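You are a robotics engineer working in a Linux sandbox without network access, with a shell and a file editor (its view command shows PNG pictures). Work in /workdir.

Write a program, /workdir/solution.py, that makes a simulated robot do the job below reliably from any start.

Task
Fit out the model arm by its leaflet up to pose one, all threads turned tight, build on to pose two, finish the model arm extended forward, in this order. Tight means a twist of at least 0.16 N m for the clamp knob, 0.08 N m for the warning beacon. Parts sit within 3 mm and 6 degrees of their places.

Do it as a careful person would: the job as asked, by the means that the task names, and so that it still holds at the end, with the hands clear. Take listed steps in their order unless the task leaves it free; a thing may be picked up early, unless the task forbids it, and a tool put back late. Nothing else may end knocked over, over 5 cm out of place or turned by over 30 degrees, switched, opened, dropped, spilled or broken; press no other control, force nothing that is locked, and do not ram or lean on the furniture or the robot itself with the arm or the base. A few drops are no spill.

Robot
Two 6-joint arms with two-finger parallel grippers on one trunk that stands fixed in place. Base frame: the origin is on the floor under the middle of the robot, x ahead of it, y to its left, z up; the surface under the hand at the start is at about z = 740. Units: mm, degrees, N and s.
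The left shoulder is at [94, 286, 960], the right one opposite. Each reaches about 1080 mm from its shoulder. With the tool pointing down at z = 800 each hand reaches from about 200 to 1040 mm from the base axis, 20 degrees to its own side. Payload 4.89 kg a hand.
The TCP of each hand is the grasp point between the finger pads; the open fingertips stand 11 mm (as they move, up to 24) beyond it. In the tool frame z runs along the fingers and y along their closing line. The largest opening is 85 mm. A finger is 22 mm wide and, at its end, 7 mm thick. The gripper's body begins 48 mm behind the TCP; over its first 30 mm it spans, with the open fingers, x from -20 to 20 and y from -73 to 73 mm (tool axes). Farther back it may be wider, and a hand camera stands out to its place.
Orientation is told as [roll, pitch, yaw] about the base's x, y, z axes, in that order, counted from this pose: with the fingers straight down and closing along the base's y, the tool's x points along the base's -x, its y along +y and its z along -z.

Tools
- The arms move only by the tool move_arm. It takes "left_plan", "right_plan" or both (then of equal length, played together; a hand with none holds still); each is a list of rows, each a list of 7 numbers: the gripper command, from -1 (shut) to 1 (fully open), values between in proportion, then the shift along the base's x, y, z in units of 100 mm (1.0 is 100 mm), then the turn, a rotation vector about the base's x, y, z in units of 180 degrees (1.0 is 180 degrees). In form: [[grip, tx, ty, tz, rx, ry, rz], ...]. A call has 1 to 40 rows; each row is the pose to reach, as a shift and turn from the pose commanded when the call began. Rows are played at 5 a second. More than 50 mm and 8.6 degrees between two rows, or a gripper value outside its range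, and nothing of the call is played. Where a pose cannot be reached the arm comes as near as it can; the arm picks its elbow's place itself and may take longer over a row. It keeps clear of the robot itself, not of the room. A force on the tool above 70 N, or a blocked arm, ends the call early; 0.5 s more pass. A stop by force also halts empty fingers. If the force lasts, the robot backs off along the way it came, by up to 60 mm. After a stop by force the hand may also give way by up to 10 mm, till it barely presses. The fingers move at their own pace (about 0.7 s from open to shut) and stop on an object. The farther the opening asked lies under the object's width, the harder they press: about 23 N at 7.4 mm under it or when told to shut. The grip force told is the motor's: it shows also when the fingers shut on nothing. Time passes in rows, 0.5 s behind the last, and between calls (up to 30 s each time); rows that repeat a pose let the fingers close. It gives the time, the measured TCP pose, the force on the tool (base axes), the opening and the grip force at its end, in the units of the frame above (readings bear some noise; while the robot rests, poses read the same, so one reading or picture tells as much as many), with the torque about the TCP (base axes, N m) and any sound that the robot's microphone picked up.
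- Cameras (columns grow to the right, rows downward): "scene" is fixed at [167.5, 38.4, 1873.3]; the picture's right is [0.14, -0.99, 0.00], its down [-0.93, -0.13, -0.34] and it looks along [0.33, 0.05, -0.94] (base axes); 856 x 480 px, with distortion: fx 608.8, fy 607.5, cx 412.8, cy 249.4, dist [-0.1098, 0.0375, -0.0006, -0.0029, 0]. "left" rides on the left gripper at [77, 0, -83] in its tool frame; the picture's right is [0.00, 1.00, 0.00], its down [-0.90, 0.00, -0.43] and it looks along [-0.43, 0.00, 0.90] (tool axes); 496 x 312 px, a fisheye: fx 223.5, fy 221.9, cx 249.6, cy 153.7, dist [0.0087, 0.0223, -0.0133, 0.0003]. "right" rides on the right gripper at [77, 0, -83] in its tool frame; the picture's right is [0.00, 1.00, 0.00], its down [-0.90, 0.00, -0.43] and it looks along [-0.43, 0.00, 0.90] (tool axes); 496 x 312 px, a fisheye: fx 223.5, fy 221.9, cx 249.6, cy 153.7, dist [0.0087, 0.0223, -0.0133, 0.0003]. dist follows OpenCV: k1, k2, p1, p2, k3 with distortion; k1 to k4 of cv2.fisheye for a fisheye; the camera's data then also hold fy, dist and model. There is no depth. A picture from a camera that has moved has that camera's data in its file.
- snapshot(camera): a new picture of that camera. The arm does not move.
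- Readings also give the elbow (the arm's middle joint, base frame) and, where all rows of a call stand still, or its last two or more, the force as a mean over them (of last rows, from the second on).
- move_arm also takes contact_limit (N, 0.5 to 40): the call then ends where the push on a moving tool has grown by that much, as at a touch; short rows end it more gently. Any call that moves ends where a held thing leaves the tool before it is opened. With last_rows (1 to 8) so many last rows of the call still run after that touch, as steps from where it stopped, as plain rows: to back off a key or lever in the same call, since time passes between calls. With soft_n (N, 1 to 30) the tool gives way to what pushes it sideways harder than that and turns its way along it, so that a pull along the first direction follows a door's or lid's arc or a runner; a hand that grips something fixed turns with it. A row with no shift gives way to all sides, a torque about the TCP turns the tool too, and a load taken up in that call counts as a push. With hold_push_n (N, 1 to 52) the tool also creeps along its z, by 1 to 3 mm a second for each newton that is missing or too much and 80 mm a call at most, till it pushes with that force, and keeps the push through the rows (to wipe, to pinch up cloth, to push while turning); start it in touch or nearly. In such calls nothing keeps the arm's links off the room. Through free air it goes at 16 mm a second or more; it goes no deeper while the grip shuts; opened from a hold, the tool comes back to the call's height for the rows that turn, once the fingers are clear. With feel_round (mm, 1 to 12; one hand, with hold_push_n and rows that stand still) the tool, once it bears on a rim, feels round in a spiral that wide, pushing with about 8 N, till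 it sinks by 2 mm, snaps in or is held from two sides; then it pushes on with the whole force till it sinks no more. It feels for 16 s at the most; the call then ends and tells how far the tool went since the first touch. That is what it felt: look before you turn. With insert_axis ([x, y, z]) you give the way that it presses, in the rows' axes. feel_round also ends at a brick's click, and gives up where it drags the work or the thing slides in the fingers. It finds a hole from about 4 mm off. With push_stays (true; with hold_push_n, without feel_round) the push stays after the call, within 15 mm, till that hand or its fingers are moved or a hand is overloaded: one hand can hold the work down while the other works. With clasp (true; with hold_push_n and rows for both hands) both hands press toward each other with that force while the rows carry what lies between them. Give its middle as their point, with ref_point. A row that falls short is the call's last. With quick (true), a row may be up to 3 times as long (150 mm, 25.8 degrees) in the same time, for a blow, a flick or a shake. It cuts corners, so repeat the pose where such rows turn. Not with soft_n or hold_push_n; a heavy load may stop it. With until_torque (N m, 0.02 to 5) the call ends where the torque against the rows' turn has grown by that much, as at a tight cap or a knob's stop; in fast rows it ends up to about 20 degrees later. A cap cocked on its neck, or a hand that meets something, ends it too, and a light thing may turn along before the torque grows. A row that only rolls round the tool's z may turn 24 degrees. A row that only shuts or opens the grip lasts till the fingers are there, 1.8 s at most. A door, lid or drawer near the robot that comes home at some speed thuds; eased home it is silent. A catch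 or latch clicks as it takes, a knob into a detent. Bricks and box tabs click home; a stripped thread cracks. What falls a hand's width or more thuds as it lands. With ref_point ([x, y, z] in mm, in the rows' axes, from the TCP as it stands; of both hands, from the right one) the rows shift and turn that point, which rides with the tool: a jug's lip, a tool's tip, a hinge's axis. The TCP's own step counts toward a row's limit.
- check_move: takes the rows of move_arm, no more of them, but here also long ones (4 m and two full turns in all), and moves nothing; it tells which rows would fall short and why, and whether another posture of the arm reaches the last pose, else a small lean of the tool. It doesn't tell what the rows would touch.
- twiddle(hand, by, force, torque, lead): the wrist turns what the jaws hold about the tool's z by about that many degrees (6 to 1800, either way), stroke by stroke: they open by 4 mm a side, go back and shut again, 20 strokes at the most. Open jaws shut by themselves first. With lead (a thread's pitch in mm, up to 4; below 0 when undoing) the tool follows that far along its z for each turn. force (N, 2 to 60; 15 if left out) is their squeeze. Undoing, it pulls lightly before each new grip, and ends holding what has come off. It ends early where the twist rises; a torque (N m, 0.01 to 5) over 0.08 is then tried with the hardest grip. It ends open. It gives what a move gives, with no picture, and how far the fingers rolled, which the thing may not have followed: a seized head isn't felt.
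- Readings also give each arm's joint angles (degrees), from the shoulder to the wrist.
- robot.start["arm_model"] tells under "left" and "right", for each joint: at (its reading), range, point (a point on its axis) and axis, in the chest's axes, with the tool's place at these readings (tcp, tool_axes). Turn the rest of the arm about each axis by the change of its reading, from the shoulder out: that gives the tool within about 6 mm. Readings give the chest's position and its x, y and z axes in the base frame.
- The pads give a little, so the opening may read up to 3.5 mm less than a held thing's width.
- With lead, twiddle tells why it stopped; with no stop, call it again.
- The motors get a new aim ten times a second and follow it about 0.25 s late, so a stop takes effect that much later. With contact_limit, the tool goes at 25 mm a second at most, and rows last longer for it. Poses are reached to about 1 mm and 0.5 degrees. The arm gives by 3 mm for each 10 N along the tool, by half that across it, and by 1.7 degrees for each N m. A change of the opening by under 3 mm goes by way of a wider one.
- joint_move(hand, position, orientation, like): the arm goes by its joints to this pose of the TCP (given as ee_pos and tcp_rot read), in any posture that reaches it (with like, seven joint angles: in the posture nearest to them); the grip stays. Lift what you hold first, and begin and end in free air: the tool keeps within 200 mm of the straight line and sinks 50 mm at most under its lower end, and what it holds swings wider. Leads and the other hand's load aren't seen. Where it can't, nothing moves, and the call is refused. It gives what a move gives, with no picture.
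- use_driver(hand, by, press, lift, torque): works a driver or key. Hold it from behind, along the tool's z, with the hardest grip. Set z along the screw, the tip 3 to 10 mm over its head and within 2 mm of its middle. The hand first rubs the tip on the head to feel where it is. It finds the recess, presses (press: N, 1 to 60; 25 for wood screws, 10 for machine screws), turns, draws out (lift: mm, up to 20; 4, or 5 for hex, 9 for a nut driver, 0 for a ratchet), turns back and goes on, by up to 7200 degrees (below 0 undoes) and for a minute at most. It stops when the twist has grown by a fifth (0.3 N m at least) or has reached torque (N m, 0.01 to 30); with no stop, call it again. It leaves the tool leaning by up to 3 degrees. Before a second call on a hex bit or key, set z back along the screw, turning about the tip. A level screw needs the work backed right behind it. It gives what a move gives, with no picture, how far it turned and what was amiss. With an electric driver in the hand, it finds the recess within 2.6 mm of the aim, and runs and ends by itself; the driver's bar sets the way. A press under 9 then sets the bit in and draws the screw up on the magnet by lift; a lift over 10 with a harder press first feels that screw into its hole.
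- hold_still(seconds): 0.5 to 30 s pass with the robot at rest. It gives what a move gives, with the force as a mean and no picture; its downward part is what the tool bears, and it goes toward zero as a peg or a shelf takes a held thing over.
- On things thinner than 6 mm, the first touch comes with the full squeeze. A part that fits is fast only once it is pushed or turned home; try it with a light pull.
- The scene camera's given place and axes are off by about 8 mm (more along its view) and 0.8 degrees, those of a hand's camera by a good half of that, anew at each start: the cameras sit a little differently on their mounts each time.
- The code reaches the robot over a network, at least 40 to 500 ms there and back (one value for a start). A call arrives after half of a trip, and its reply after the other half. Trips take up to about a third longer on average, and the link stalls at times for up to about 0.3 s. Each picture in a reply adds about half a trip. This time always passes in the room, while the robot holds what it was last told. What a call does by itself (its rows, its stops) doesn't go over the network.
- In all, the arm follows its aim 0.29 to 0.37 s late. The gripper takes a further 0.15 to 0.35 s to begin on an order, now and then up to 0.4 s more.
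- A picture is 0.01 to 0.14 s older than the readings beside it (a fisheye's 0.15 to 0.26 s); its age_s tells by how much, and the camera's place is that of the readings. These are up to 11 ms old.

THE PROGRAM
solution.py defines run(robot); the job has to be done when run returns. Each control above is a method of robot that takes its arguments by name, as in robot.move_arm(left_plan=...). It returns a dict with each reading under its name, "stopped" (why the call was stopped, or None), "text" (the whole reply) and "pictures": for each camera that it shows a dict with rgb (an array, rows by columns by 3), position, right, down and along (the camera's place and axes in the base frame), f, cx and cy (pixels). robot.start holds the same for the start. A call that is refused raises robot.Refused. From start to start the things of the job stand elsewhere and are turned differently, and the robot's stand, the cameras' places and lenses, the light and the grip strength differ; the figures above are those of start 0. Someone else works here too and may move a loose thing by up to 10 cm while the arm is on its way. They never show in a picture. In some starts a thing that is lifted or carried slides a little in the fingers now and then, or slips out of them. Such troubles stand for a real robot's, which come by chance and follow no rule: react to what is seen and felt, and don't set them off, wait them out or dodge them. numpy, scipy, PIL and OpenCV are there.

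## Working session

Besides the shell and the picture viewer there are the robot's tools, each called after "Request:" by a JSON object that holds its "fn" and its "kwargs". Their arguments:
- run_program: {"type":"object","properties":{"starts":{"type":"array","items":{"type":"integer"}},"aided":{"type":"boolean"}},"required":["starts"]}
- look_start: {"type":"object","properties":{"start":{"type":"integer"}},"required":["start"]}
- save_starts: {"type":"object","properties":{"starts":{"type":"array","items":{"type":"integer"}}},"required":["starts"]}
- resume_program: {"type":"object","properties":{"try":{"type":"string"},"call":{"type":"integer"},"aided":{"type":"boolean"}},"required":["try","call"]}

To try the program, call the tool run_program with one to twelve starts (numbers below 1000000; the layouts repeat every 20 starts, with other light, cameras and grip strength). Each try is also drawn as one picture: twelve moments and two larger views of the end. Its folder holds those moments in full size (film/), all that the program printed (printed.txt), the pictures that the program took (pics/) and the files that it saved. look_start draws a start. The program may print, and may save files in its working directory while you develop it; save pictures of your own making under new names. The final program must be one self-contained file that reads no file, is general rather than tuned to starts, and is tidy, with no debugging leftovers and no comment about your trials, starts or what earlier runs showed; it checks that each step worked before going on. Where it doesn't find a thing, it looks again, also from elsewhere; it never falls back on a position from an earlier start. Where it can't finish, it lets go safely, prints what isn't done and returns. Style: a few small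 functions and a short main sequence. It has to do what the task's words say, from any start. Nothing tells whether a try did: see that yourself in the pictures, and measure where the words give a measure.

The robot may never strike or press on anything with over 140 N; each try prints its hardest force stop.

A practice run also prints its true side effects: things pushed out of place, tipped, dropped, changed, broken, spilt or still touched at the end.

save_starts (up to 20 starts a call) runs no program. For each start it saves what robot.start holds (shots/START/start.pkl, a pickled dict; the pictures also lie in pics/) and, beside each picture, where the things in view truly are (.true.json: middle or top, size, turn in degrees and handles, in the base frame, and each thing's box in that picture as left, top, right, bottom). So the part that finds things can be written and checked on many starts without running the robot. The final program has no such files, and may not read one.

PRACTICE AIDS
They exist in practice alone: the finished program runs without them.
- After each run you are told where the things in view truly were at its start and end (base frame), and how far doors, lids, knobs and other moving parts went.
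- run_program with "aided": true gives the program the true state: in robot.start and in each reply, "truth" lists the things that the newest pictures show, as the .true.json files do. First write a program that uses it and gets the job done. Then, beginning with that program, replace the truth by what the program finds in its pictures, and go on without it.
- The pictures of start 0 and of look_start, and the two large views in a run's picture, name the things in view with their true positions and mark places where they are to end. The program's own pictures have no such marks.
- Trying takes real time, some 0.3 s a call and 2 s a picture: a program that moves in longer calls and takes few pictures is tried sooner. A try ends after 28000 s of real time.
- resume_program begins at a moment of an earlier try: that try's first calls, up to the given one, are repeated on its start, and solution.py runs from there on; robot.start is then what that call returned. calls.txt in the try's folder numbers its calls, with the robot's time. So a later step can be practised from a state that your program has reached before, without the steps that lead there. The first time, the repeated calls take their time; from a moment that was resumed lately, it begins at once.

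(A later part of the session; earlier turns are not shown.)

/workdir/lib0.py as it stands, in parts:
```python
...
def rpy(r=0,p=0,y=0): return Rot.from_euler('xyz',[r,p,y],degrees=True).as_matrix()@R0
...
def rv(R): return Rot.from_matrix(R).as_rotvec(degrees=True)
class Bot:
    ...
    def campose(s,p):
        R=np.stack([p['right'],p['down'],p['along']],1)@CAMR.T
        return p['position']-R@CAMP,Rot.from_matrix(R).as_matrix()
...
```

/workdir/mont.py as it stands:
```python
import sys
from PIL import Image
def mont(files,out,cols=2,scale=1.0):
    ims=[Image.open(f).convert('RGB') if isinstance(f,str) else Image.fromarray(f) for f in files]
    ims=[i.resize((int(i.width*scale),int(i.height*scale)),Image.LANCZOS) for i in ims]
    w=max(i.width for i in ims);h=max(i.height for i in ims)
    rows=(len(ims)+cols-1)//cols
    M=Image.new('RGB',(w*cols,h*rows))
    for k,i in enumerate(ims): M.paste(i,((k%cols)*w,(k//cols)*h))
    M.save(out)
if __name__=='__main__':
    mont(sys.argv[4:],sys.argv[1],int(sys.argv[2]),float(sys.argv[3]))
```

Request:
{"fn": "run_program", "kwargs": {"starts": [0], "aided": true}}

```text
start 0: the program ran to its end; ended at 74 s after 66 calls; force stops 0; side effects: none; picture: runs/005_start0/film.png
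truly, at the start (base frame, mm): clamp knob middle [367.0, 312.0, 750.0], turned 34.0 degrees; clamp knob middle [427.0, 117.0, 750.0], turned -92.0 degrees; warning beacon middle [581.0, 459.0, 760.0], turned -155.0 degrees; stop button middle [525.0, -212.0, 752.0], turned -175.0 degrees; red motor middle [626.0, 390.0, 758.0], turned 49.0 degrees; yellow motor middle [543.0, 257.0, 757.0], turned -82.0 degrees; white encoder middle [499.0, 365.0, 747.0], turned -73.0 degrees; green motor middle [549.0, 147.0, 754.0], turned -68.0 degrees; orange encoder middle [653.0, -192.0, 747.0], turned -68.0 degrees; blue motor middle [534.0, 48.0, 750.0], turned -78.0 degrees; force sensor middle [498.0, -277.0, 752.0], turned 81.0 degrees; model hand middle [676.0, -28.0, 763.0], turned -165.0 degrees; model arm wrist middle [688.0, 119.0, 1022.0], turned to -0.0 degrees (shut -100.0, open 100.0); model arm elbow middle [683.0, 122.0, 957.0], turned to 0.0 degrees (shut -30.0, open 135.0); model arm shoulder middle [666.0, 132.0, 871.0], turned to 0.0 degrees (shut -30.0, open 90.0); arm leaflet middle [870.0, 409.0, 873.0], turned -89.0 degrees
truly, at the end (base frame, mm): clamp knob middle [367.0, 312.0, 750.0], turned 34.0 degrees; clamp knob middle [427.0, 117.0, 750.0], turned -92.0 degrees; warning beacon middle [581.0, 459.0, 760.0], turned -155.0 degrees; stop button middle [525.0, -212.0, 752.0], turned -175.0 degrees; red motor middle [626.0, 390.0, 758.0], turned 49.0 degrees; yellow motor middle [543.0, 257.0, 757.0], turned -82.0 degrees; white encoder middle [499.0, 365.0, 747.0], turned -73.0 degrees; green motor middle [549.0, 147.0, 754.0], turned -68.0 degrees; orange encoder middle [653.0, -192.0, 747.0], turned -68.0 degrees; blue motor middle [534.0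, 48.0, 750.0], turned -78.0 degrees; force sensor middle [498.0, -277.0, 752.0], turned 81.0 degrees; model hand middle [676.0, -28.0, 763.0], turned -165.0 degrees; yellow circuit card middle [525.0, -517.0, 787.0], turned -90.0 degrees; pose card middle [865.0, -83.0, 873.0], turned -100.0 degrees; model arm shoulder middle [666.0, 132.0, 871.0], turned to 0.0 degrees (shut -30.0, open 90.0); model arm elbow middle [683.0, 122.0, 957.0], turned to 0.0 degrees (shut -30.0, open 135.0)
truly, parts that move: model arm wrist turns from -100 (shut) to 100 (open) degrees: -0 at the start, -0 to -0 on the way, -0 at the end; model arm elbow turns from -30 (shut) to 135 (open) degrees: 0 at the start, 0 to 0 on the way, 0 at the end; model arm shoulder turns from -30 (shut) to 90 (open) degrees: 0 at the start, 0 to 0 on the way, 0 at the end; model arm turret turns from -30 (shut) to 30 (open) degrees: -0 at the start, -0 to -0 on the way, -0 at the end
am err [-0.88  0.6  -0.1 ] [-0.18 -0.16 -0.13]
left go [612.5  60.  834.3] err [-1.7  0.5 -1.4] [0.1 0.1 0.1] None
    cam err [-0.54  0.51 -0.9 ] [0.03 0.1  0.1 ]
left go [587.  160.6 880.8] err [-1.7 -0.1 -0.4] [ 0.1 -0.1  0.2] None
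    cam err [-0.83 -0.41  0.  ] [ 0.03 -0.16  0.07]
left go [588.8 159.6 958.6] err [-1.8 -0.9  0.1] [0.2 0.1 0.3] None
    cam err [-0.43 -1.16  0.88] [0.19 0.08 0.16]
left go [ 607.5  154.6 1037.8] err [-1.9 -0.5 -0.8] [0.2 0.1 0.2] None
    cam err [-0.8  -0.84  0.18] [0.19 0.08 0.12]
left go [572.2 116.3 980.2] err [-1.8  0.5 -0.2] [ 0.  -0.2  0.2] None
    cam err [-0.69  0.46  0.38] [ 0.06 -0.18  0.2 ]
left go [ 450  400 1000] err [-1.7 -0.4  0.7] [-0.1 -0.1  0.3] None
left go [489.4 280.  892.7] err [-2.2  1.2 -1. ] [0.3 0.1 0.3] None
    cam err [-1.13  1.05 -0.37] [0.16 0.05 0.24]
left go [509.6 251.3 892.7] err [-1.  -0.2 -0.9] [ 0.1  0.2 -0.1] None
    cam err [ 0.14 -0.12 -0.2 ] [ 0.07  0.19 -0.18]
left go [509.6 308.7 892.7] err [-0.8  0.1 -0.4] [-0.1  0.1 -0. ] None
    cam err [ 0.21 -0.34  0.13] [-0.12  0.05  0.01]
left go [ 450  500 1050] err [-1.7  0.3 -1.2] [-0.2 -0.1 -0. ] None
right go [ 560 -140 1000] err [0.8 0.5 1.3] [-0. -0.  0.] None
right go [648.1   0.  874.6] err [-0.5 -0.2 -0. ] [-0.2  0.2  0. ] None
    cam err [-0.39 -0.23 -0.68] [-0.09  0.1  -0.  ]
right go [675.5   2.2 847.6] err [0.7 0.  0.5] [-0.  -0.1  0.1] None
    cam err [0.41 0.33 0.18] [ 0.   -0.07  0.01]
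right go [680.  -11.7 828.2] err [-0.1  0.1  0.8] [ 0.1 -0.3  0.1] None
    cam err [-0.38  0.27 -0.11] [ 0.12 -0.19  0.12]
right go [627.4 -13.7 898.6] err [-0.4  0.2  0.5] [-0.   0.1 -0. ] None
    cam err [-0.75  0.05 -0.1 ] [-0.02  0.18 -0.1 ]
right go [625.5  12.9 971. ] err [ 0.7 -0.   1. ] [-0.  -0.1 -0.1] None
    cam err [0.5  0.31 0.56] [ 0.06 -0.14 -0.04]
right go [ 640.4   48.8 1048.6] err [ 0.4 -0.7  0.6] [0. 0. 0.] None
    cam err [-0.05 -0.47  0.49] [ 0.07 -0.08 -0.02]
right go [603.9  29.1 838.2] err [0.  0.4 0.7] [0. 0. 0.] None
    cam err [-0.43  0.31  0.17] [-0.06 -0.09  0.04]
right go [ 500 -100  950] err [-0.3  0.4  1.5] [ 0.2 -0.1 -0.1] None
right go [ 475.3 -230.   819.8] err [0.3 1.  0.7] [-0.1  0.2  0.2] None
    cam err [-0.02  0.78 -0.15] [-0.1   0.17  0.22]
right go [ 502.7 -277.3  819.8] err [0.2 0.2 1.2] [ 0.1 -0.1 -0. ] None
    cam err [-0.04  0.43  0.56] [ 0.13 -0.08 -0.03]
right go [ 529.4 -200.   892.7] err [-1.2 -0.3  0.9] [ 0.1 -0.2  0.1] None
    cam err [-1.53 -0.32  0.29] [ 0.14 -0.22  0.14]
```

```bash
cd /workdir; head -9 runs/005_start0/printed.txt; python3 - <<'E'
from lib0 import *
L=pickle.load(open('runs/005_start0/log.pkl','rb'))
for h in ('left','right'):
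    D=[];W=[];Dt=[]
    for e in L:
        if e['hand']!=h: continue
        p,R=Bot.campose(None,e['pic'])
        D.append(np.array(e['last'][h+'_ee_pos'])-p); W.append(rv(rpy(*e['last'][h+'_tcp_rot'])@R.T)); Dt.append(R.T@D[-1])
    print(h,np.mean(D,0),np.std(D,0),np.mean(Dt,0),np.std(Dt,0),np.mean(W,0),np.std(W,0))
from mont import mont
N={e['name']:e['pic']['rgb'][::-1,::-1][50:,80:420] for e in L}
mont([N[n] for n in 'a c c2 c3 c4 c5 B C D E F I'.split()],'v/a.png',4,1.4)
E
```

```text
left go [ 480  420 1080] err [-0.4 -0.5 -0.9] [-0.  -0.2  0. ] None
left go [635.1 230.  901.7] err [-1.  -1.4 -1.1] [ 0.1  0.1 -0. ] None
    cam err [ 0.24 -1.41 -0.44] [ 0.03  0.08 -0.04]
left go [635.1 230.  901.7] err [-0.1 -1.3 -1. ] [0. 0. 0.] None
    cam err [ 1.03 -1.32 -0.55] [-0.01  0.02  0.  ]
[-0.15 -1.3  -1.03]
    cam err [ 1.03 -1.32 -0.55] [-0.01  0.02 -0.  ]
left go [665.5 267.8 847.6] err [-1.   0.6 -0.5] [-0.1  0.1 -0. ] None
    cam err [0.14 0.38 0.38] [-0.09  0.08  0.03]
left [-1.07  0.21 -0.66] [0.16 0.17 0.22] [ 0.97 -0.27  0.22] [0.37 0.55 0.48] [0.03 0.   0.04] [0.05 0.05 0.06]
right [ 0.28 -0.08  0.57] [0.13 0.18 0.21] [-0.32 -0.19 -0.44] [0.27 0.21 0.23] [-0.04  0.03  0.01] [0.05 0.06 0.04]
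```

View /workdir/v/a.png

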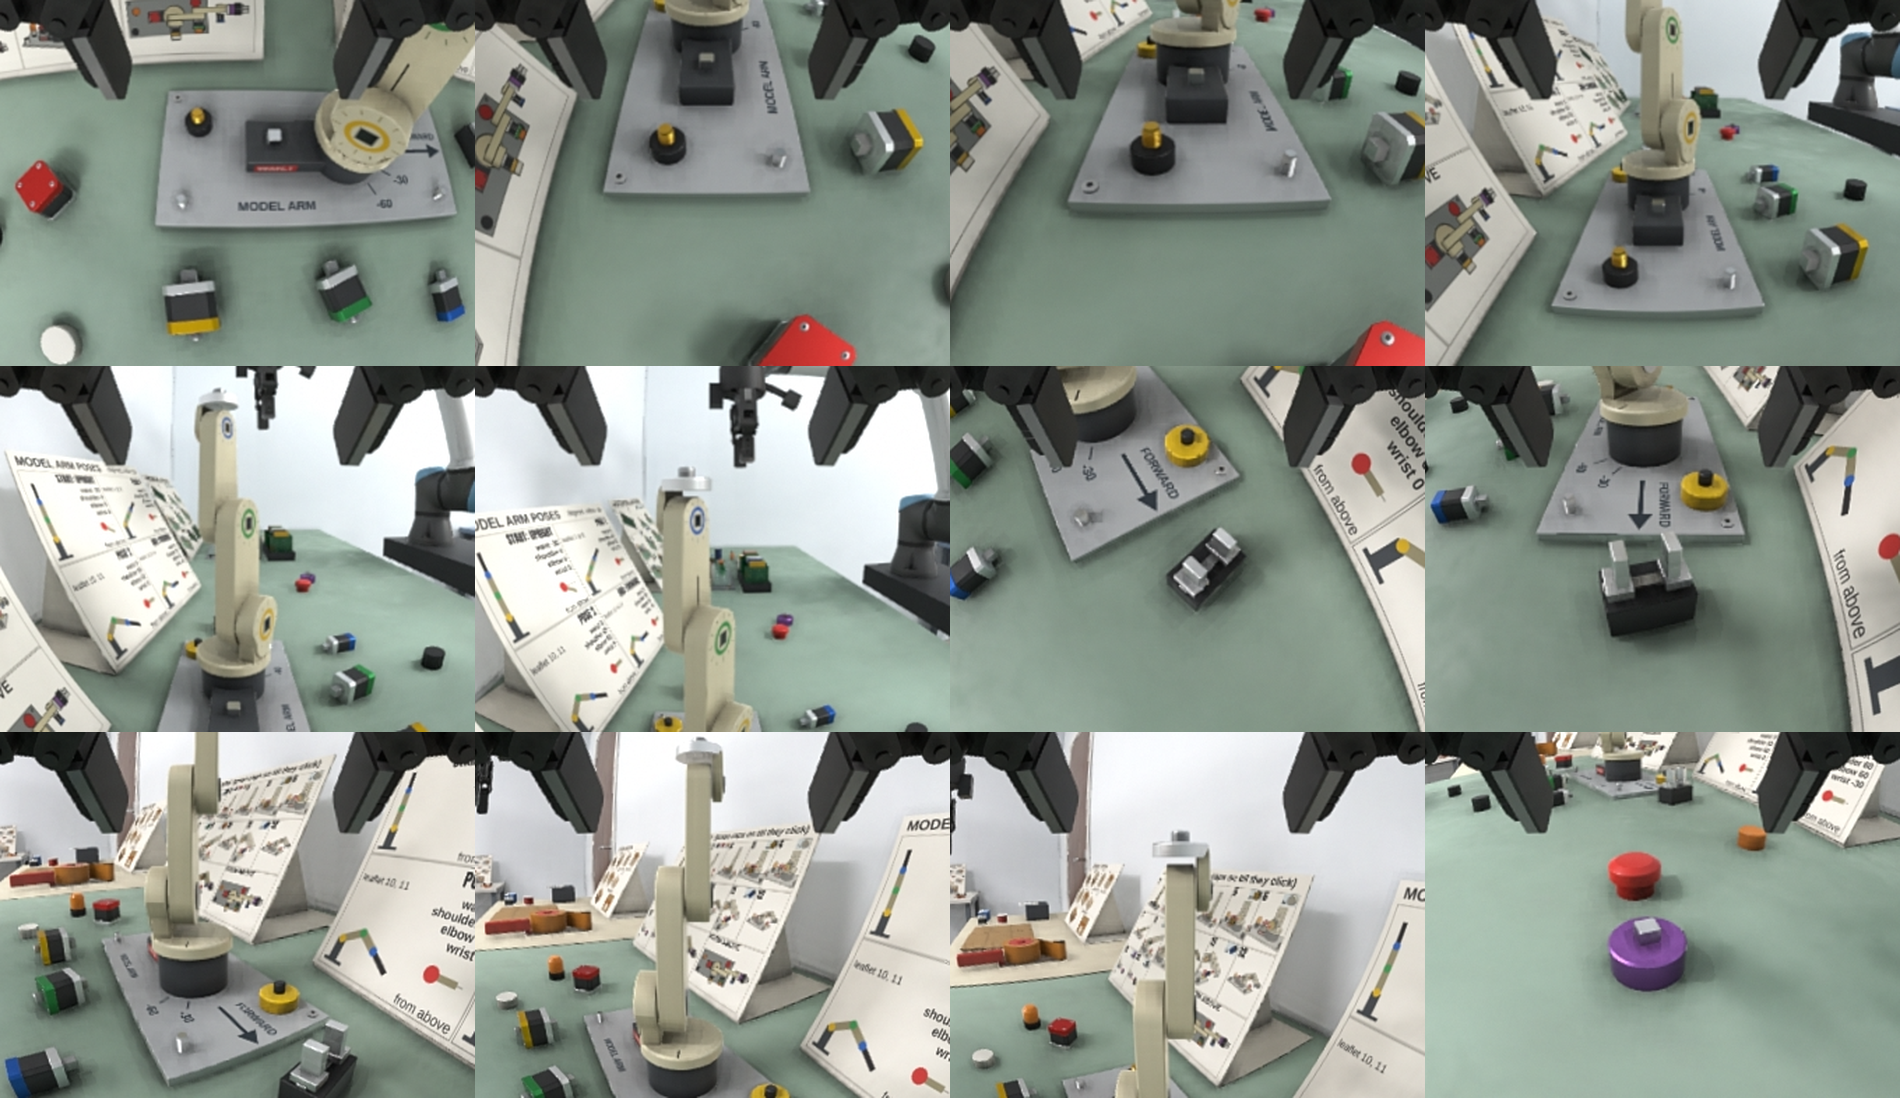

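```bash
cd /workdir; cat > geo0.py <<'E'
from lib0 import *
class Cam:
    def __init__(s,pic,off=np.zeros(6)):
        s.pic=pic; s.rgb=pic['rgb']
        R=np.stack([pic['right'],pic['down'],pic['along']],1); R=Rot.from_matrix(R).as_matrix()
        s.c=pic['position']+R@off[:3]; s.R=R@Rot.from_rotvec(off[3:],degrees=True).as_matrix()
        s.f=np.array([pic['f'],pic['fy']]); s.pp=np.array([pic['cx'],pic['cy']]); s.k=pic['dist']
    def project(s,P):
        q=(np.asarray(P,float)-s.c)@s.R; r=np.hypot(q[...,0],q[...,1])+1e-9; t=np.arctan2(r,q[...,2]); k=s.k
        td=t*(1+k[0]*t**2+k[1]*t**4+k[2]*t**6+k[3]*t**8)
        return q[...,:2]*(td/r)[...,None]*s.f+s.pp
    def ray(s,uv):
        m=(np.asarray(uv,float)-s.pp)/s.f; td=np.linalg.norm(m,axis=-1)+1e-9; t=td.copy();k=s.k
        for _ in range(8): t=td/(1+k[0]*t**2+k[1]*t**4+k[2]*t**6+k[3]*t**8)
        return np.concatenate([m*(np.sin(t)/td)[...,None],np.cos(t)[...,None]],-1)@s.R.T
    def ortho(s,o,u,v,nu,nv,sc):
        U,V=np.meshgrid(np.arange(nu*sc)/sc,np.arange(nv*sc)/sc)
        P=np.array(o,float)+U[...,None]*np.array(u,float)+V[...,None]*np.array(v,float)
        m=s.project(P).astype(np.float32); return cv2.remap(s.rgb,m[...,0],m[...,1],cv2.INTER_CUBIC)
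E
cat > ba.py <<'E'
from geo0 import *
from scipy.optimize import least_squares
import sys
L=pickle.load(open('runs/005_start0/log.pkl','rb'))
sift=cv2.SIFT_create(contrastThreshold=0.02)
out={}
for h in ('left','right'):
    V=[e['pic'] for e in L if e['hand']==h and e['name'] not in('a2','a3')]
    F=[]
    for p in V:
        g=cv2.resize(cv2.cvtColor(p['rgb'],cv2.COLOR_RGB2GRAY),None,fx=2,fy=2,interpolation=cv2.INTER_CUBIC)
        k,d=sift.detectAndCompute(g,None); uv=(np.array([a.pt for a in k])-0.25+0.5)/2-0.5; sz=np.array([a.size for a in k])
        ok=(sz<12)&(np.hypot(uv[:,0]-250,uv[:,1]-154)<230)
        F.append((uv[ok],d[ok]))
    M=[]
    for i in range(len(V)):
        for j in range(i):
            ms=[m for m,n in cv2.BFMatcher().knnMatch(F[i][1],F[j][1],k=2) if m.distance<0.7*n.distance]
            if not ms: continue
            a=F[i][0][[m.queryIdx for m in ms]]; b=F[j][0][[m.trainIdx for m in ms]]
            ok=np.linalg.norm(a-b,axis=1)>4
            if ok.any(): M.append((i,j,a[ok],b[ok]))
    def res(x):
        C=[Cam(p,x) for p in V]; r=[]
        for i,j,a,b in M:
            u,v=C[i].ray(a),C[j].ray(b); B=C[j].c-C[i].c; B/=np.linalg.norm(B)
            r.append(223*(np.cross(u,v)@B)/np.sqrt((np.cross(u,B)**2).sum(1)+(np.cross(v,B)**2).sum(1)))
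        return np.concatenate(r)
    x=np.zeros(6)
    for fs in (3,1,0.3): x=least_squares(res,x,loss='cauchy',f_scale=fs).x
    r=res(x); print(h,x,len(r),(abs(r)<1).sum(),np.median(abs(r[abs(r)<2])))
    out[h]=x
pickle.dump(out,open('off0.pkl','wb'))
E
python3 ba.py
cat > t.py <<'E'
from geo0 import *
from mont import mont
L={e['name']:e for e in pickle.load(open('runs/005_start0/log.pkl','rb'))}; off=pickle.load(open('off0.pkl','rb'))
C={n:Cam(e['pic'],off[e['hand']]) for n,e in L.items()}
def grid(im,sc,u0,v0,du,dv):
    im=im.copy()
    for k in range(0,im.shape[1]//sc,10):
        im[:,k*sc]=im[:,k*sc]*0.6+np.array([100,0,0]); 
        if k%20==0: cv2.putText(im,str(u0+du*k),(k*sc+1,10),0,0.35,(255,255,0))
    for k in range(0,im.shape[0]//sc,10):
        im[k*sc]=im[k*sc]*0.6+np.array([100,0,0]); cv2.putText(im,str(v0+dv*k),(1,k*sc-1),0,0.35,(255,255,0))
    return im
if __name__=='__main__':
    mont([grid(C[n].ortho([670+70,130+150,746],[0,-1,0],[-1,0,0],260,140,3),3,150,70,-1,-1) for n in 'a c A C'.split()],'v/a.png',2,1)
E
python3 t.py
```

```text
left [ 0.1   2.01 -4.12  0.07  0.09 -0.01] 10640 6051 0.25432548728898857
right [-0.19  2.72 -2.39  0.28  0.09 -0.08] 2933 1473 0.23557319589000522
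```

View /workdir/v/a.png

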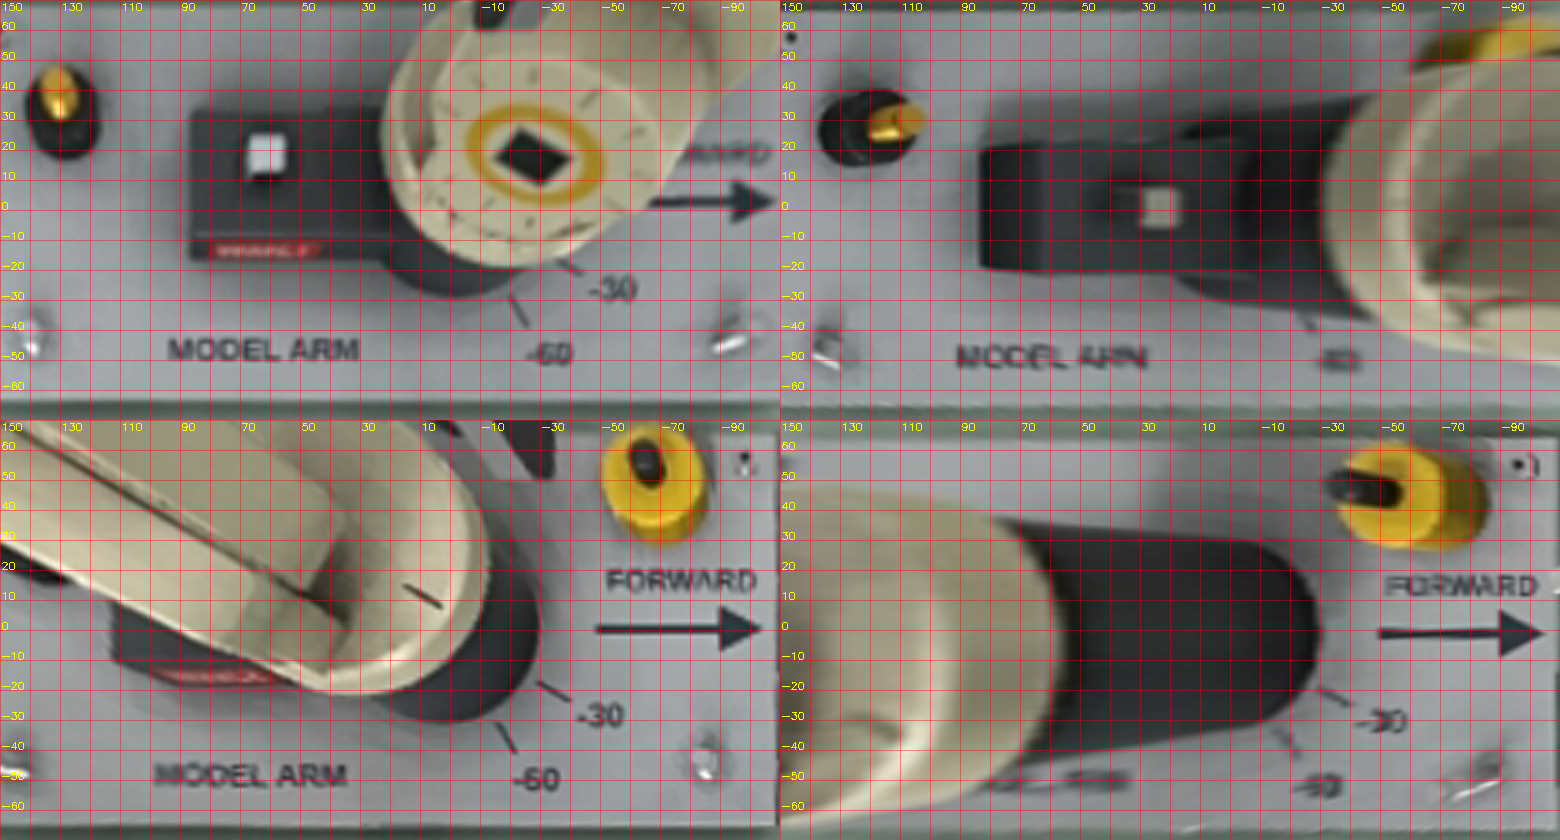

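```bash
cd /workdir; cat > fit0.py <<'E'
from geo0 import *
from scipy.spatial import ConvexHull
from scipy.ndimage import map_coordinates
from scipy.optimize import least_squares
def frame(p=(0,0,0),r=(0,0,0)):
    T=np.eye(4); T[:3,:3]=Rot.from_rotvec(r,degrees=True).as_matrix(); T[:3,3]=p; return T
def ap(T,P): return np.asarray(P,float)@T[:3,:3].T+T[:3,3]
def circle(r,n=36):
    a=np.arange(n)*2*np.pi/n; return r*np.c_[np.cos(a),np.sin(a)]
def rect(a,b,c=0):
    a,b=a/2,b/2
    if not c: return np.array([[a,-b],[a,b],[-a,b],[-a,-b]])
    return np.array([[a,c-b],[a,b-c],[a-c,b],[c-a,b],[-a,b-c],[-a,c-b],[c-a,-b],[a-c,-b]])
def stadium(r0,r1,l):
    a=np.linspace(0,np.pi,19)
    return np.r_[np.c_[r1*np.cos(a),l+r1*np.sin(a)],np.c_[-r0*np.cos(a),-r0*np.sin(a)]]
class Prism:
    def __init__(s,poly,z0,z1,T=np.eye(4),top=1.,use=True,name=''):
        n=len(poly); s.use=use; s.name=name
        s.V=ap(T,np.r_[np.c_[poly,np.full(n,z0)],np.c_[poly*top,np.full(n,z1)]])
        i=np.arange(n); j=(i+1)%n
        N=np.cross(s.V[j]-s.V[i],s.V[i+n]-s.V[i]); N/=np.linalg.norm(N,axis=1)[:,None]
        s.N=np.r_[N,[-T[:3,2],T[:3,2]]]; s.D=(s.N*s.V[np.r_[i,0,n]]).sum(1)
        s.E=np.r_[np.c_[i,j,i,0*i+n],np.c_[i+n,j+n,i,0*i+n+1],np.c_[j,j+n,i,j]]
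        s.crease=(s.N[s.E[:,2]]*s.N[s.E[:,3]]).sum(1)<0.5
    def hides(s,c,P):
        d=P-c; den=d@s.N.T; num=s.D-0.15-s.N@c
        with np.errstate(divide='ignore',invalid='ignore'): t=num/den
        lo=np.where(den<0,t,-np.inf).max(1); hi=np.where(den>0,t,np.inf).min(1)
        return (lo<hi)&(lo<1)&(hi>0)
def samples(solids,cam,px=2.5):
    out=[]
    for k,s in enumerate(solids):
        if not s.use: continue
        f=s.N@cam.c>s.D; a,b=f[s.E[:,2]],f[s.E[:,3]]
        for e in np.flatnonzero((a!=b)|(a&b&s.crease)):
            i,j=s.E[e,:2]; L=np.linalg.norm(cam.project(s.V[i])-cam.project(s.V[j])); n=max(1,int(L/px))
            for t in (np.arange(n)+.5)/n: out.append((k,i,j,t))
    S=np.array(out); P,_=points(solids,S); ok=np.ones(len(S),bool)
    for s in solids: ok&=~s.hides(cam.c,P)
    uv=cam.project(P); ok&=(uv[:,0]>8)&(uv[:,0]<488)&(uv[:,1]>6)&(uv[:,1]<306)&(np.hypot(*(uv-cam.pp).T)<225)
    return S[ok]
def points(solids,S):
    V=np.concatenate([s.V for s in solids]); o=np.cumsum([0]+[len(s.V) for s in solids])[S[:,0].astype(int)]
    A,B=V[o+S[:,1].astype(int)],V[o+S[:,2].astype(int)]
    return A+(B-A)*S[:,3:],(B-A)/np.linalg.norm(B-A,axis=1)[:,None]
def search(cam,P,D,rng):
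    uv=cam.project(P); t=cam.project(P+0.1*D)-uv; t/=np.linalg.norm(t,axis=1)[:,None]+1e-12; n=np.c_[-t[:,1],t[:,0]]
    s=np.arange(-rng-1,rng+1.01,0.25); q=uv[:,None,None]+s[None,:,None,None]*n[:,None,None]+np.array([-.7,0,.7])[None,None,:,None]*t[:,None,None]
    im=cam.rgb.astype(np.float32); q=q.astype(np.float32).reshape(len(P),-1,2)
    prof=cv2.remap(im,q[...,0],q[...,1],cv2.INTER_CUBIC).reshape(len(P),len(s),3,3).mean(2)
    g=np.linalg.norm(prof[:,6:]-prof[:,:-6],axis=2); s=s[3:-3]
    pk=(g[:,1:-1]>=g[:,:-2])&(g[:,1:-1]>g[:,2:])
    sc=np.where(pk,np.minimum(g[:,1:-1],80)*np.exp(-0.5*(s[1:-1]/(0.7*rng))**2),0); k=sc.argmax(1)+1; i=np.arange(len(P))
    a,b,c=g[i,k-1],g[i,k],g[i,k+1]; d=s[k]+0.25*0.5*(a-c)/np.minimum(a-2*b+c,-1e-6)
    w=np.where(sc.max(1)>0,np.clip((b-10)/30,0,1),0)
    return uv+np.where(w>0,d,0)[:,None]*n,n,w
def fingers(pic,gap=85):
    p,R=Bot.campose(None,pic); T=np.eye(4);T[:3,:3]=R;T[:3,3]=p
    return [Prism(rect(34,30),-40,18,T@frame((0,sg*(gap/2+10),0)),use=False) for sg in (1,-1)]+[Prism(rect(50,160),-120,-22,T,use=False)]
def overlay(cam,solids,sc=4,box=None):
    S=samples(solids,cam,2); P,_=points(solids,S); uv=cam.project(P)
    im=cv2.resize(cam.rgb,None,fx=sc,fy=sc,interpolation=cv2.INTER_CUBIC)
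    for u,v in (uv+.5)*sc-.5: cv2.circle(im,(int(round(u)),int(round(v))),1,(255,0,255),-1)
    if box is not None:
        c=cam.project(box[0]); x,y=np.clip(((c-box[1])*sc).astype(int),0,None); im=im[y:y+2*box[1]*sc,x:x+2*box[1]*sc]
    return im[::-1,::-1]
def joint_fit(views,build,par,free,rngs=(4,3,2,1.5,1.5),prior=None,verbose=True):
    """views: list of (pic, hand); par has off_<hand>_<i>"""
    def cams(par): return [Cam(p,np.array([par[f'{h}{i}'] for i in range(6)])) for p,h,*_ in views]
    for rng in rngs:
        sol=build(par); C=cams(par); obs=[]
        for c,v in zip(C,views):
            S=samples(sol+fingers(c.pic,*v[2:]),c)
            if len(S)==0: obs.append(None); continue
            P,D=points(sol,S); obs.append((S,*search(c,P,D,rng)))
        def res(x,split=False):
            q=dict(par); q.update(zip(free,x)); sol=build(q); r=[]
            for c,o in zip(cams(q),obs):
                if o is None: r.append(np.zeros(0)); continue
                S,uv,n,w=o; r.append(((c.project(points(sol,S)[0])-uv)*n).sum(1))
            return r if split else np.concatenate(r)
        x=np.array([par[k] for k in free],float); W=np.concatenate([o[3] for o in obs if o is not None])
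        r=res(x); J=np.stack([(res(x+0.01*e)-r)/0.01 for e in np.eye(len(x))],1); dx=0*x
        for _ in range(10):
            w=W/(1+((r+J@dx)/(0.2*rng))**2); H=J.T@(J*w[:,None])+0.3*np.eye(len(x)); dx=-np.linalg.solve(H,J.T@(w*r))
        par=dict(par); par.update(zip(free,x+dx))
    rs=res(x+dx,True)
    if verbose: print('median resid',np.round([np.median(abs(r[o[3]>.5])) if o is not None and (o[3]>.5).any() else -1 for r,o in zip(rs,obs)],2))
    return par,cams(par),dict(zip(free,0.5*np.sqrt(np.diag(np.linalg.inv(H)))))
E
cat > fitbase.py <<'E'
from fit0 import *
from mont import mont
L=[e for e in pickle.load(open('runs/005_start0/log.pkl','rb')) if e['name'] not in ('a2','a3','H','I','J','l','m','n')]; off=pickle.load(open('off0.pkl','rb'))
par=dict(px=0,py=25,pw=130,pl=260,ph=8,s1x=-47,s1y=137,s2x=-47,s2y=-87,sr=4,sh=20,bx=25,by=130,br=12,bh=20,bsr=4,bsh=30,gx=0,gw=40,gl=84,gh=28,qx=0,qy=62,qw=10,qh=36,
 pr=29,pz=42,tr=34,tz=52,ex=43,ey=-67,er=16,eh=20,epr=5,eph=28,cr=26,c0=-28,c1=-13,u0=-12.5,u1=3.5,ur0=22,ur1=19,f0=7,f1=23,fr0=17,fr1=14,wx=21,wr=16,w0=282,w1=289,wpr=5,wph=297,
 yr=16,gr=13,blr=9,ys=13,gs=10,bs=7,X=670,Y=130,Z=740,waist=-30,zs=90,ze=180,zw=265)
for h in off:
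    for i in range(6): par[f'{h}{i}']=off[h][i]
SIDE=np.array([[0,0,1,0],[1,0,0,0],[0,1,0,0],[0,0,0,1.]])  # prism z along model x, prism x along model y
def build(p):
    class q: pass
    q.__dict__; 
    for k,v in p.items(): setattr(q,k,v)
    B=frame((q.X,q.Y,q.Z)); at=lambda x,y:B@frame((x,y,0)); W=B@frame(r=(0,0,q.waist)); J=lambda z:W@frame((0,0,z))@SIDE
    return [Prism(rect(q.pw,q.pl),0,q.ph,at(q.px,q.py)),Prism(circle(q.sr),q.ph,q.sh,at(q.s1x,q.s1y)),Prism(circle(q.sr),q.ph,q.sh,at(q.s2x,q.s2y)),
     Prism(circle(q.br),q.ph,q.bh,at(q.bx,q.by)),Prism(circle(q.bsr),q.bh,q.bsh,at(q.bx,q.by)),Prism(rect(q.gw,q.gl),q.ph,q.gh,at(q.gx,q.gl/2)),Prism(rect(q.qw,q.qw),q.gh,q.qh,at(q.qx,q.qy)),
     Prism(circle(q.pr),q.ph,q.pz,B),Prism(circle(q.tr),q.pz,q.tz,B),Prism(circle(q.er),q.ph,q.eh,at(q.ex,q.ey)),Prism(circle(q.epr),q.eh,q.eph,at(q.ex,q.ey)),
     Prism(circle(q.cr),q.c0,q.c1,J(q.zs)),Prism(rect(36,40),q.c0,q.c1,J(70),use=False),Prism(stadium(q.ur0,q.ur1,q.ze-q.zs),q.u0,q.u1,J(q.zs)),Prism(stadium(q.fr0,q.fr1,q.zw-q.ze),q.f0,q.f1,J(q.ze)),
     Prism(circle(q.wr),q.w0,q.w1,W@frame((q.wx,0,0))),Prism(circle(q.wpr),q.w1,q.wph,W@frame((q.wx,0,0))),
     Prism(circle(q.yr),q.c0-.05,q.c0,J(q.zs)),Prism(circle(q.gr),q.u0-.05,q.u0,J(q.ze)),Prism(circle(q.blr),q.f0-.05,q.f0,J(q.zw)),
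     Prism(rect(q.ys,q.ys),q.c0-.05,q.c0,J(q.zs)),Prism(rect(q.gs,q.gs),q.u0-.05,q.u0,J(q.ze)),Prism(rect(q.bs,q.bs),q.f0-.05,q.f0,J(q.zw))]
if __name__=='__main__':
    views=[(e['pic'],e['hand']) for e in L]
    free=[k for k in par if k not in('waist','zs','ze','zw')]
    par,C,sd=joint_fit(views,build,par,free,rngs=(6,5,4,3,2,2,1.5))
    print({k:(round(float(v),1)) for k,v in par.items()})
    pickle.dump(par,open('basepar.pkl','wb'))
    N={e['name']:c for e,c in zip(L,C)}; sol=build(par)
    mont([overlay(N[n],sol+fingers(N[n].pic),3,(np.array([670,130,740])+t,75)) for n,t in [('c2',[0,110,20]),('e',[0,100,20]),('C',[0,-60,20]),('h',[-20,0,90]),('j',[0,0,240]),('c3',[0,0,90]),('D',[0,0,110]),('F',[0,0,240])]],'v/a.png',4,1)
E
time python3 fitbase.py
```

```text
median resid [0.29 0.29 0.33 0.24 0.31 0.28 0.31 0.43 0.27 0.33 0.31 0.39 0.34 0.18 0.44 0.28 0.59 0.29 0.35 0.4  0.36 0.52]
{'px': 0.0, 'py': 25.5, 'pw': 130.2, 'pl': 270.4, 'ph': 7.1, 's1x': -48.3, 's1y': 139.0, 's2x': -48.0, 's2y': -87.5, 'sr': 1.0, 'sh': 16.8, 'bx': 25.3, 'by': 128.6, 'br': 11.5, 'bh': 19.3, 'bsr': 4.3, 'bsh': 28.9, 'gx': 0.9, 'gw': 37.8, 'gl': 87.8, 'gh': 26.7, 'qx': -0.1, 'qy': 66.1, 'qw': 10.3, 'qh': 37.3, 'pr': 31.6, 'pz': 45.5, 'tr': 36.0, 'tz': 57.8, 'ex': 42.8, 'ey': -72.0, 'er': 15.6, 'eh': 19.1, 'epr': 4.6, 'eph': 27.2, 'cr': 26.1, 'c0': -34.2, 'c1': -17.5, 'u0': -14.9, 'u1': 4.7, 'ur0': 24.7, 'ur1': 21.8, 'f0': 6.4, 'f1': 23.5, 'fr0': 20.5, 'fr1': 16.9, 'wx': 22.0, 'wr': 11.4, 'w0': 281.1, 'w1': 285.4, 'wpr': 11.5, 'wph': 296.5, 'yr': 14.9, 'gr': 12.8, 'blr': 9.7, 'ys': 12.1, 'gs': 10.2, 'bs': 7.9, 'X': 670.6, 'Y': 129.7, 'Z': 740.3, 'waist': -30.0, 'zs': 90.0, 'ze': 180.0, 'zw': 265.0, 'left0': -0.5, 'left1': 0.0, 'left2': -4.5, 'left3': -0.1, 'left4': 0.3, 'left5': 0.0, 'right0':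 -1.4, 'right1': 2.6, 'right2': -2.3, 'right3': 0.1, 'right4': 0.0, 'right5': -0.1}
real	0m9.253s
user	0m10.314s
sys	0m0.140s
```

View /workdir/v/a.png

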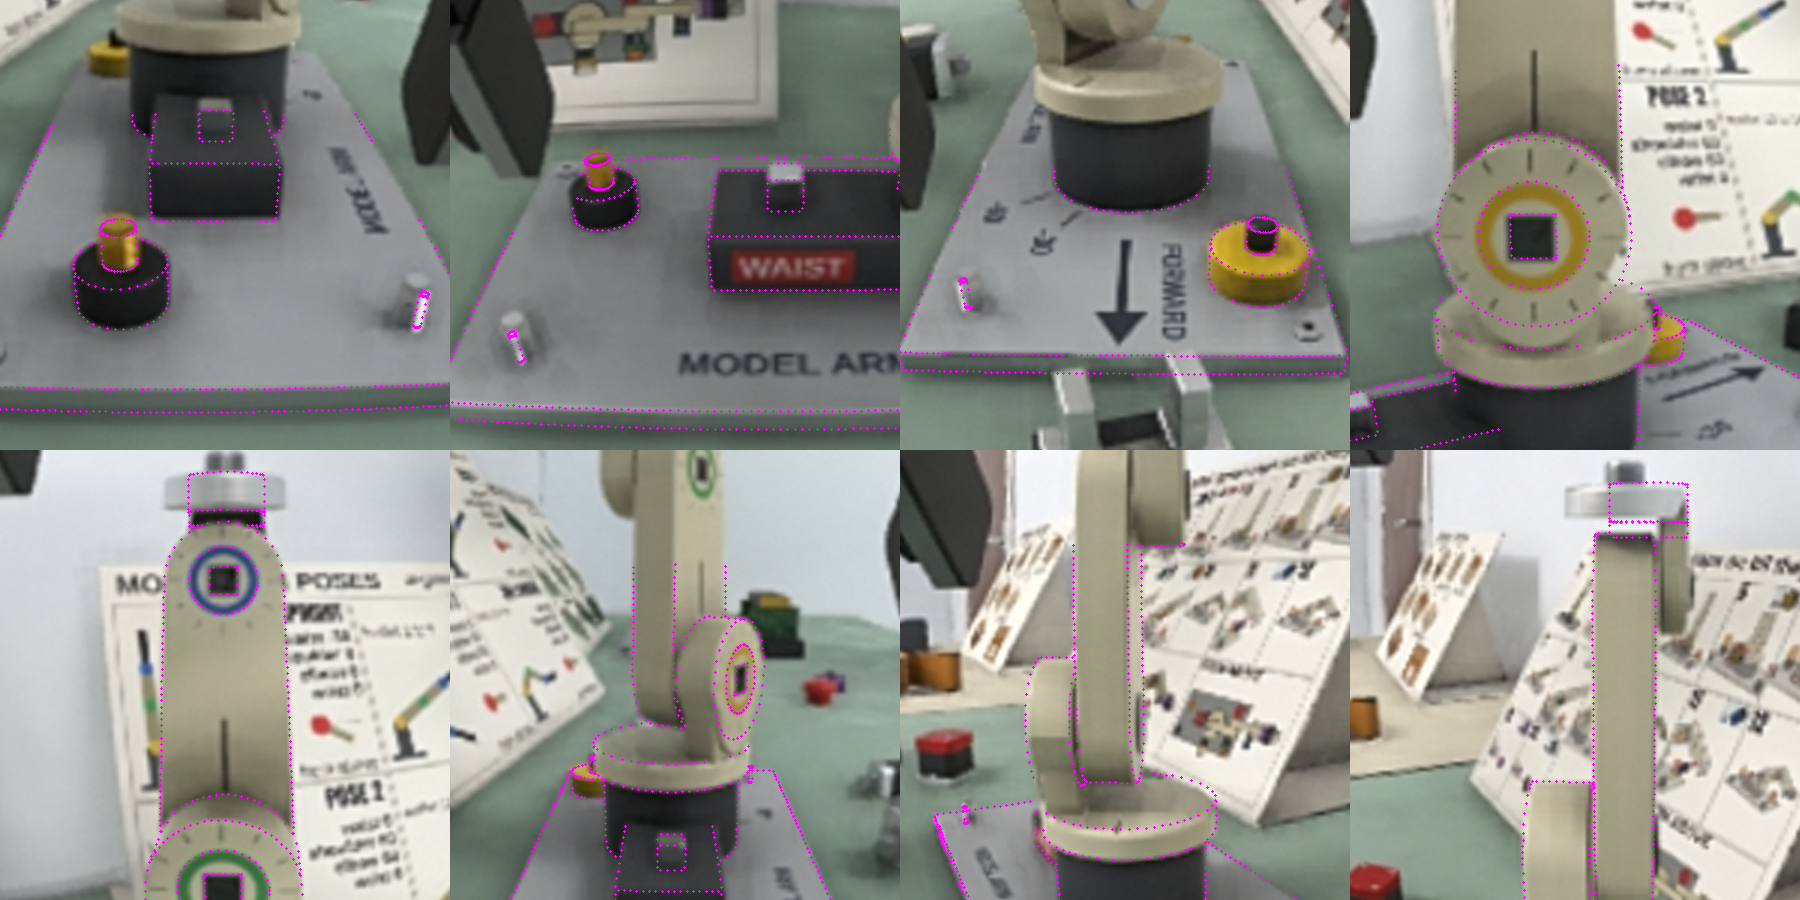

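```bash
cd /workdir; python3 - <<'E'
import re
s=open('geo0.py').read()
s=s.replace("s.c=pic['position']+R@off[:3]; s.R=R@Rot.from_rotvec(off[3:],degrees=True).as_matrix()","off=np.r_[off,np.zeros(13-len(off))]; s.c=pic['position']+R@off[:3]+off[6:9]; s.R=R@Rot.from_rotvec(off[3:6],degrees=True).as_matrix()")
s=s.replace("s.f=np.array([pic['f'],pic['fy']]); s.pp=np.array([pic['cx'],pic['cy']])","s.f=np.array([pic['f'],pic['fy']])+off[9:11]; s.pp=np.array([pic['cx'],pic['cy']])+off[11:13]")
open('geo0.py','w').write(s)
s=open('fit0.py').read()
s=s.replace("np.array([par[f'{h}{i}'] for i in range(6)])","np.array([par.get(f'{h}{i}',0) for i in range(13)])")
open('fit0.py','w').write(s)
E
cat > t2.py <<'E'
from fitbase import *
par=pickle.load(open('basepar.pkl','rb'))
par.update(wx=15,wr=18,w0=287,w1=296,wpr=5,wph=304,sr=4.5,sh=20,s1x=-46,s1y=139,s2x=-46,s2y=-89)
views=[(e['pic'],e['hand']) for e in L]
for h in ('left','right'):
    for i in range(6,13): par[f'{h}{i}']=0.
fixed=['waist','zs','ze','zw','sr','sh','s1x','s1y','s2x','s2y','left6','left7','left8']
for extra in ([f'{h}{i}' for h in ('left','right') for i in range(9,13)],[]):
    free=[k for k in par if k not in fixed+extra]
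    par,C,sd=joint_fit(views,build,par,free,rngs=(3,3,2,2,1.5,1.5))
    print(' '.join(f'{k}={v:.2f}' for k,v in par.items()))
    if extra: pickle.dump(par,open('basepar2.pkl','wb'))
from scipy.optimize import least_squares
N={e['name']:c for e,c in zip(L,C)}; sol=build(par)
mont([overlay(N[n],sol+fingers(N[n].pic),6,(np.array([670,130,740])+t,25)) for n,t in [('c2',[-46,139,15]),('e',[-46,139,15]),('d',[-46,139,15]),('C',[-46,-89,15]),('g',[-46,-89,15]),('G',[-46,-89,15]),('j',[15,-8,290]),('F',[15,-8,290]),('c5',[15,-8,290]),('c2',[0,66,30]),('e',[0,66,30]),('d',[0,66,30])]],'v/a.png',6,1)
E
time python3 t2.py
```

```text
median resid [0.32 0.27 0.35 0.21 0.3  0.29 0.41 0.45 0.28 0.35 0.34 0.41 0.34 0.18 0.45 0.29 0.22 0.33 0.31 0.44 0.41 0.63]
px=-0.14 py=25.45 pw=130.13 pl=270.44 ph=7.18 s1x=-46.00 s1y=139.00 s2x=-46.00 s2y=-89.00 sr=4.50 sh=20.00 bx=25.18 by=128.55 br=11.55 bh=19.29 bsr=4.28 bsh=28.84 gx=0.76 gw=37.82 gl=87.81 gh=26.71 qx=-0.24 qy=66.07 qw=10.25 qh=37.33 pr=31.67 pz=45.51 tr=36.00 tz=57.80 ex=42.74 ey=-72.07 er=15.74 eh=18.93 epr=4.54 eph=27.18 cr=26.11 c0=-34.32 c1=-17.62 u0=-15.07 u1=4.71 ur0=24.59 ur1=21.86 f0=6.34 f1=23.40 fr0=20.45 fr1=16.88 wx=15.12 wr=17.85 w0=286.53 w1=294.71 wpr=5.48 wph=302.31 yr=14.92 gr=12.79 blr=9.73 ys=12.07 gs=10.12 bs=7.94 X=670.68 Y=129.61 Z=740.39 waist=-30.00 zs=90.00 ze=180.00 zw=265.00 left0=-0.49 left1=0.18 left2=-4.45 left3=-0.06 left4=0.27 left5=0.03 right0=-0.57 right1=2.17 right2=-2.06 right3=0.24 right4=-0.10 right5=-0.05 left6=0.00 left7=0.00 left8=0.00 left9=0.00 left10=0.00 left11=0.00 left12=0.00 right6=0.27 right7=-0.50 right8=1.19 right9=0.00 right10=0.00 right11=0.00 right12=0.00
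median resid [0.31 0.28 0.35 0.21 0.29 0.27 0.4  0.44 0.25 0.33 0.4  0.41 0.36 0.18 0.43 0.27 0.19 0.38 0.31 0.38 0.34 0.58]
px=-0.11 py=25.51 pw=130.13 pl=270.26 ph=7.14 s1x=-46.00 s1y=139.00 s2x=-46.00 s2y=-89.00 sr=4.50 sh=20.00 bx=25.20 by=128.53 br=11.53 bh=19.32 bsr=4.29 bsh=28.80 gx=0.80 gw=37.75 gl=87.78 gh=26.71 qx=-0.26 qy=66.05 qw=10.22 qh=37.35 pr=31.61 pz=45.52 tr=35.99 tz=57.91 ex=42.63 ey=-71.92 er=15.69 eh=19.01 epr=4.52 eph=27.34 cr=26.02 c0=-34.25 c1=-17.58 u0=-15.06 u1=4.71 ur0=24.62 ur1=21.86 f0=6.30 f1=23.32 fr0=20.46 fr1=16.93 wx=14.94 wr=17.78 w0=286.62 w1=294.88 wpr=5.51 wph=302.32 yr=14.93 gr=12.79 blr=9.74 ys=12.03 gs=10.09 bs=7.93 X=670.65 Y=129.57 Z=740.44 waist=-30.00 zs=90.00 ze=180.00 zw=265.00 left0=-0.60 left1=0.38 left2=-5.18 left3=-0.29 left4=0.24 left5=0.03 right0=-0.01 right1=1.46 right2=0.03 right3=0.60 right4=-0.47 right5=-0.14 left6=0.00 left7=0.00 left8=0.00 left9=0.61 left10=0.66 left11=-0.16 left12=1.00 right6=0.31 right7=-0.33 right8=1.41 right9=-1.35 right10=-2.25 right11=-0.99 right12=-1.89
real	0m17.368s
user	0m18.796s
sys	0m0.329s
```

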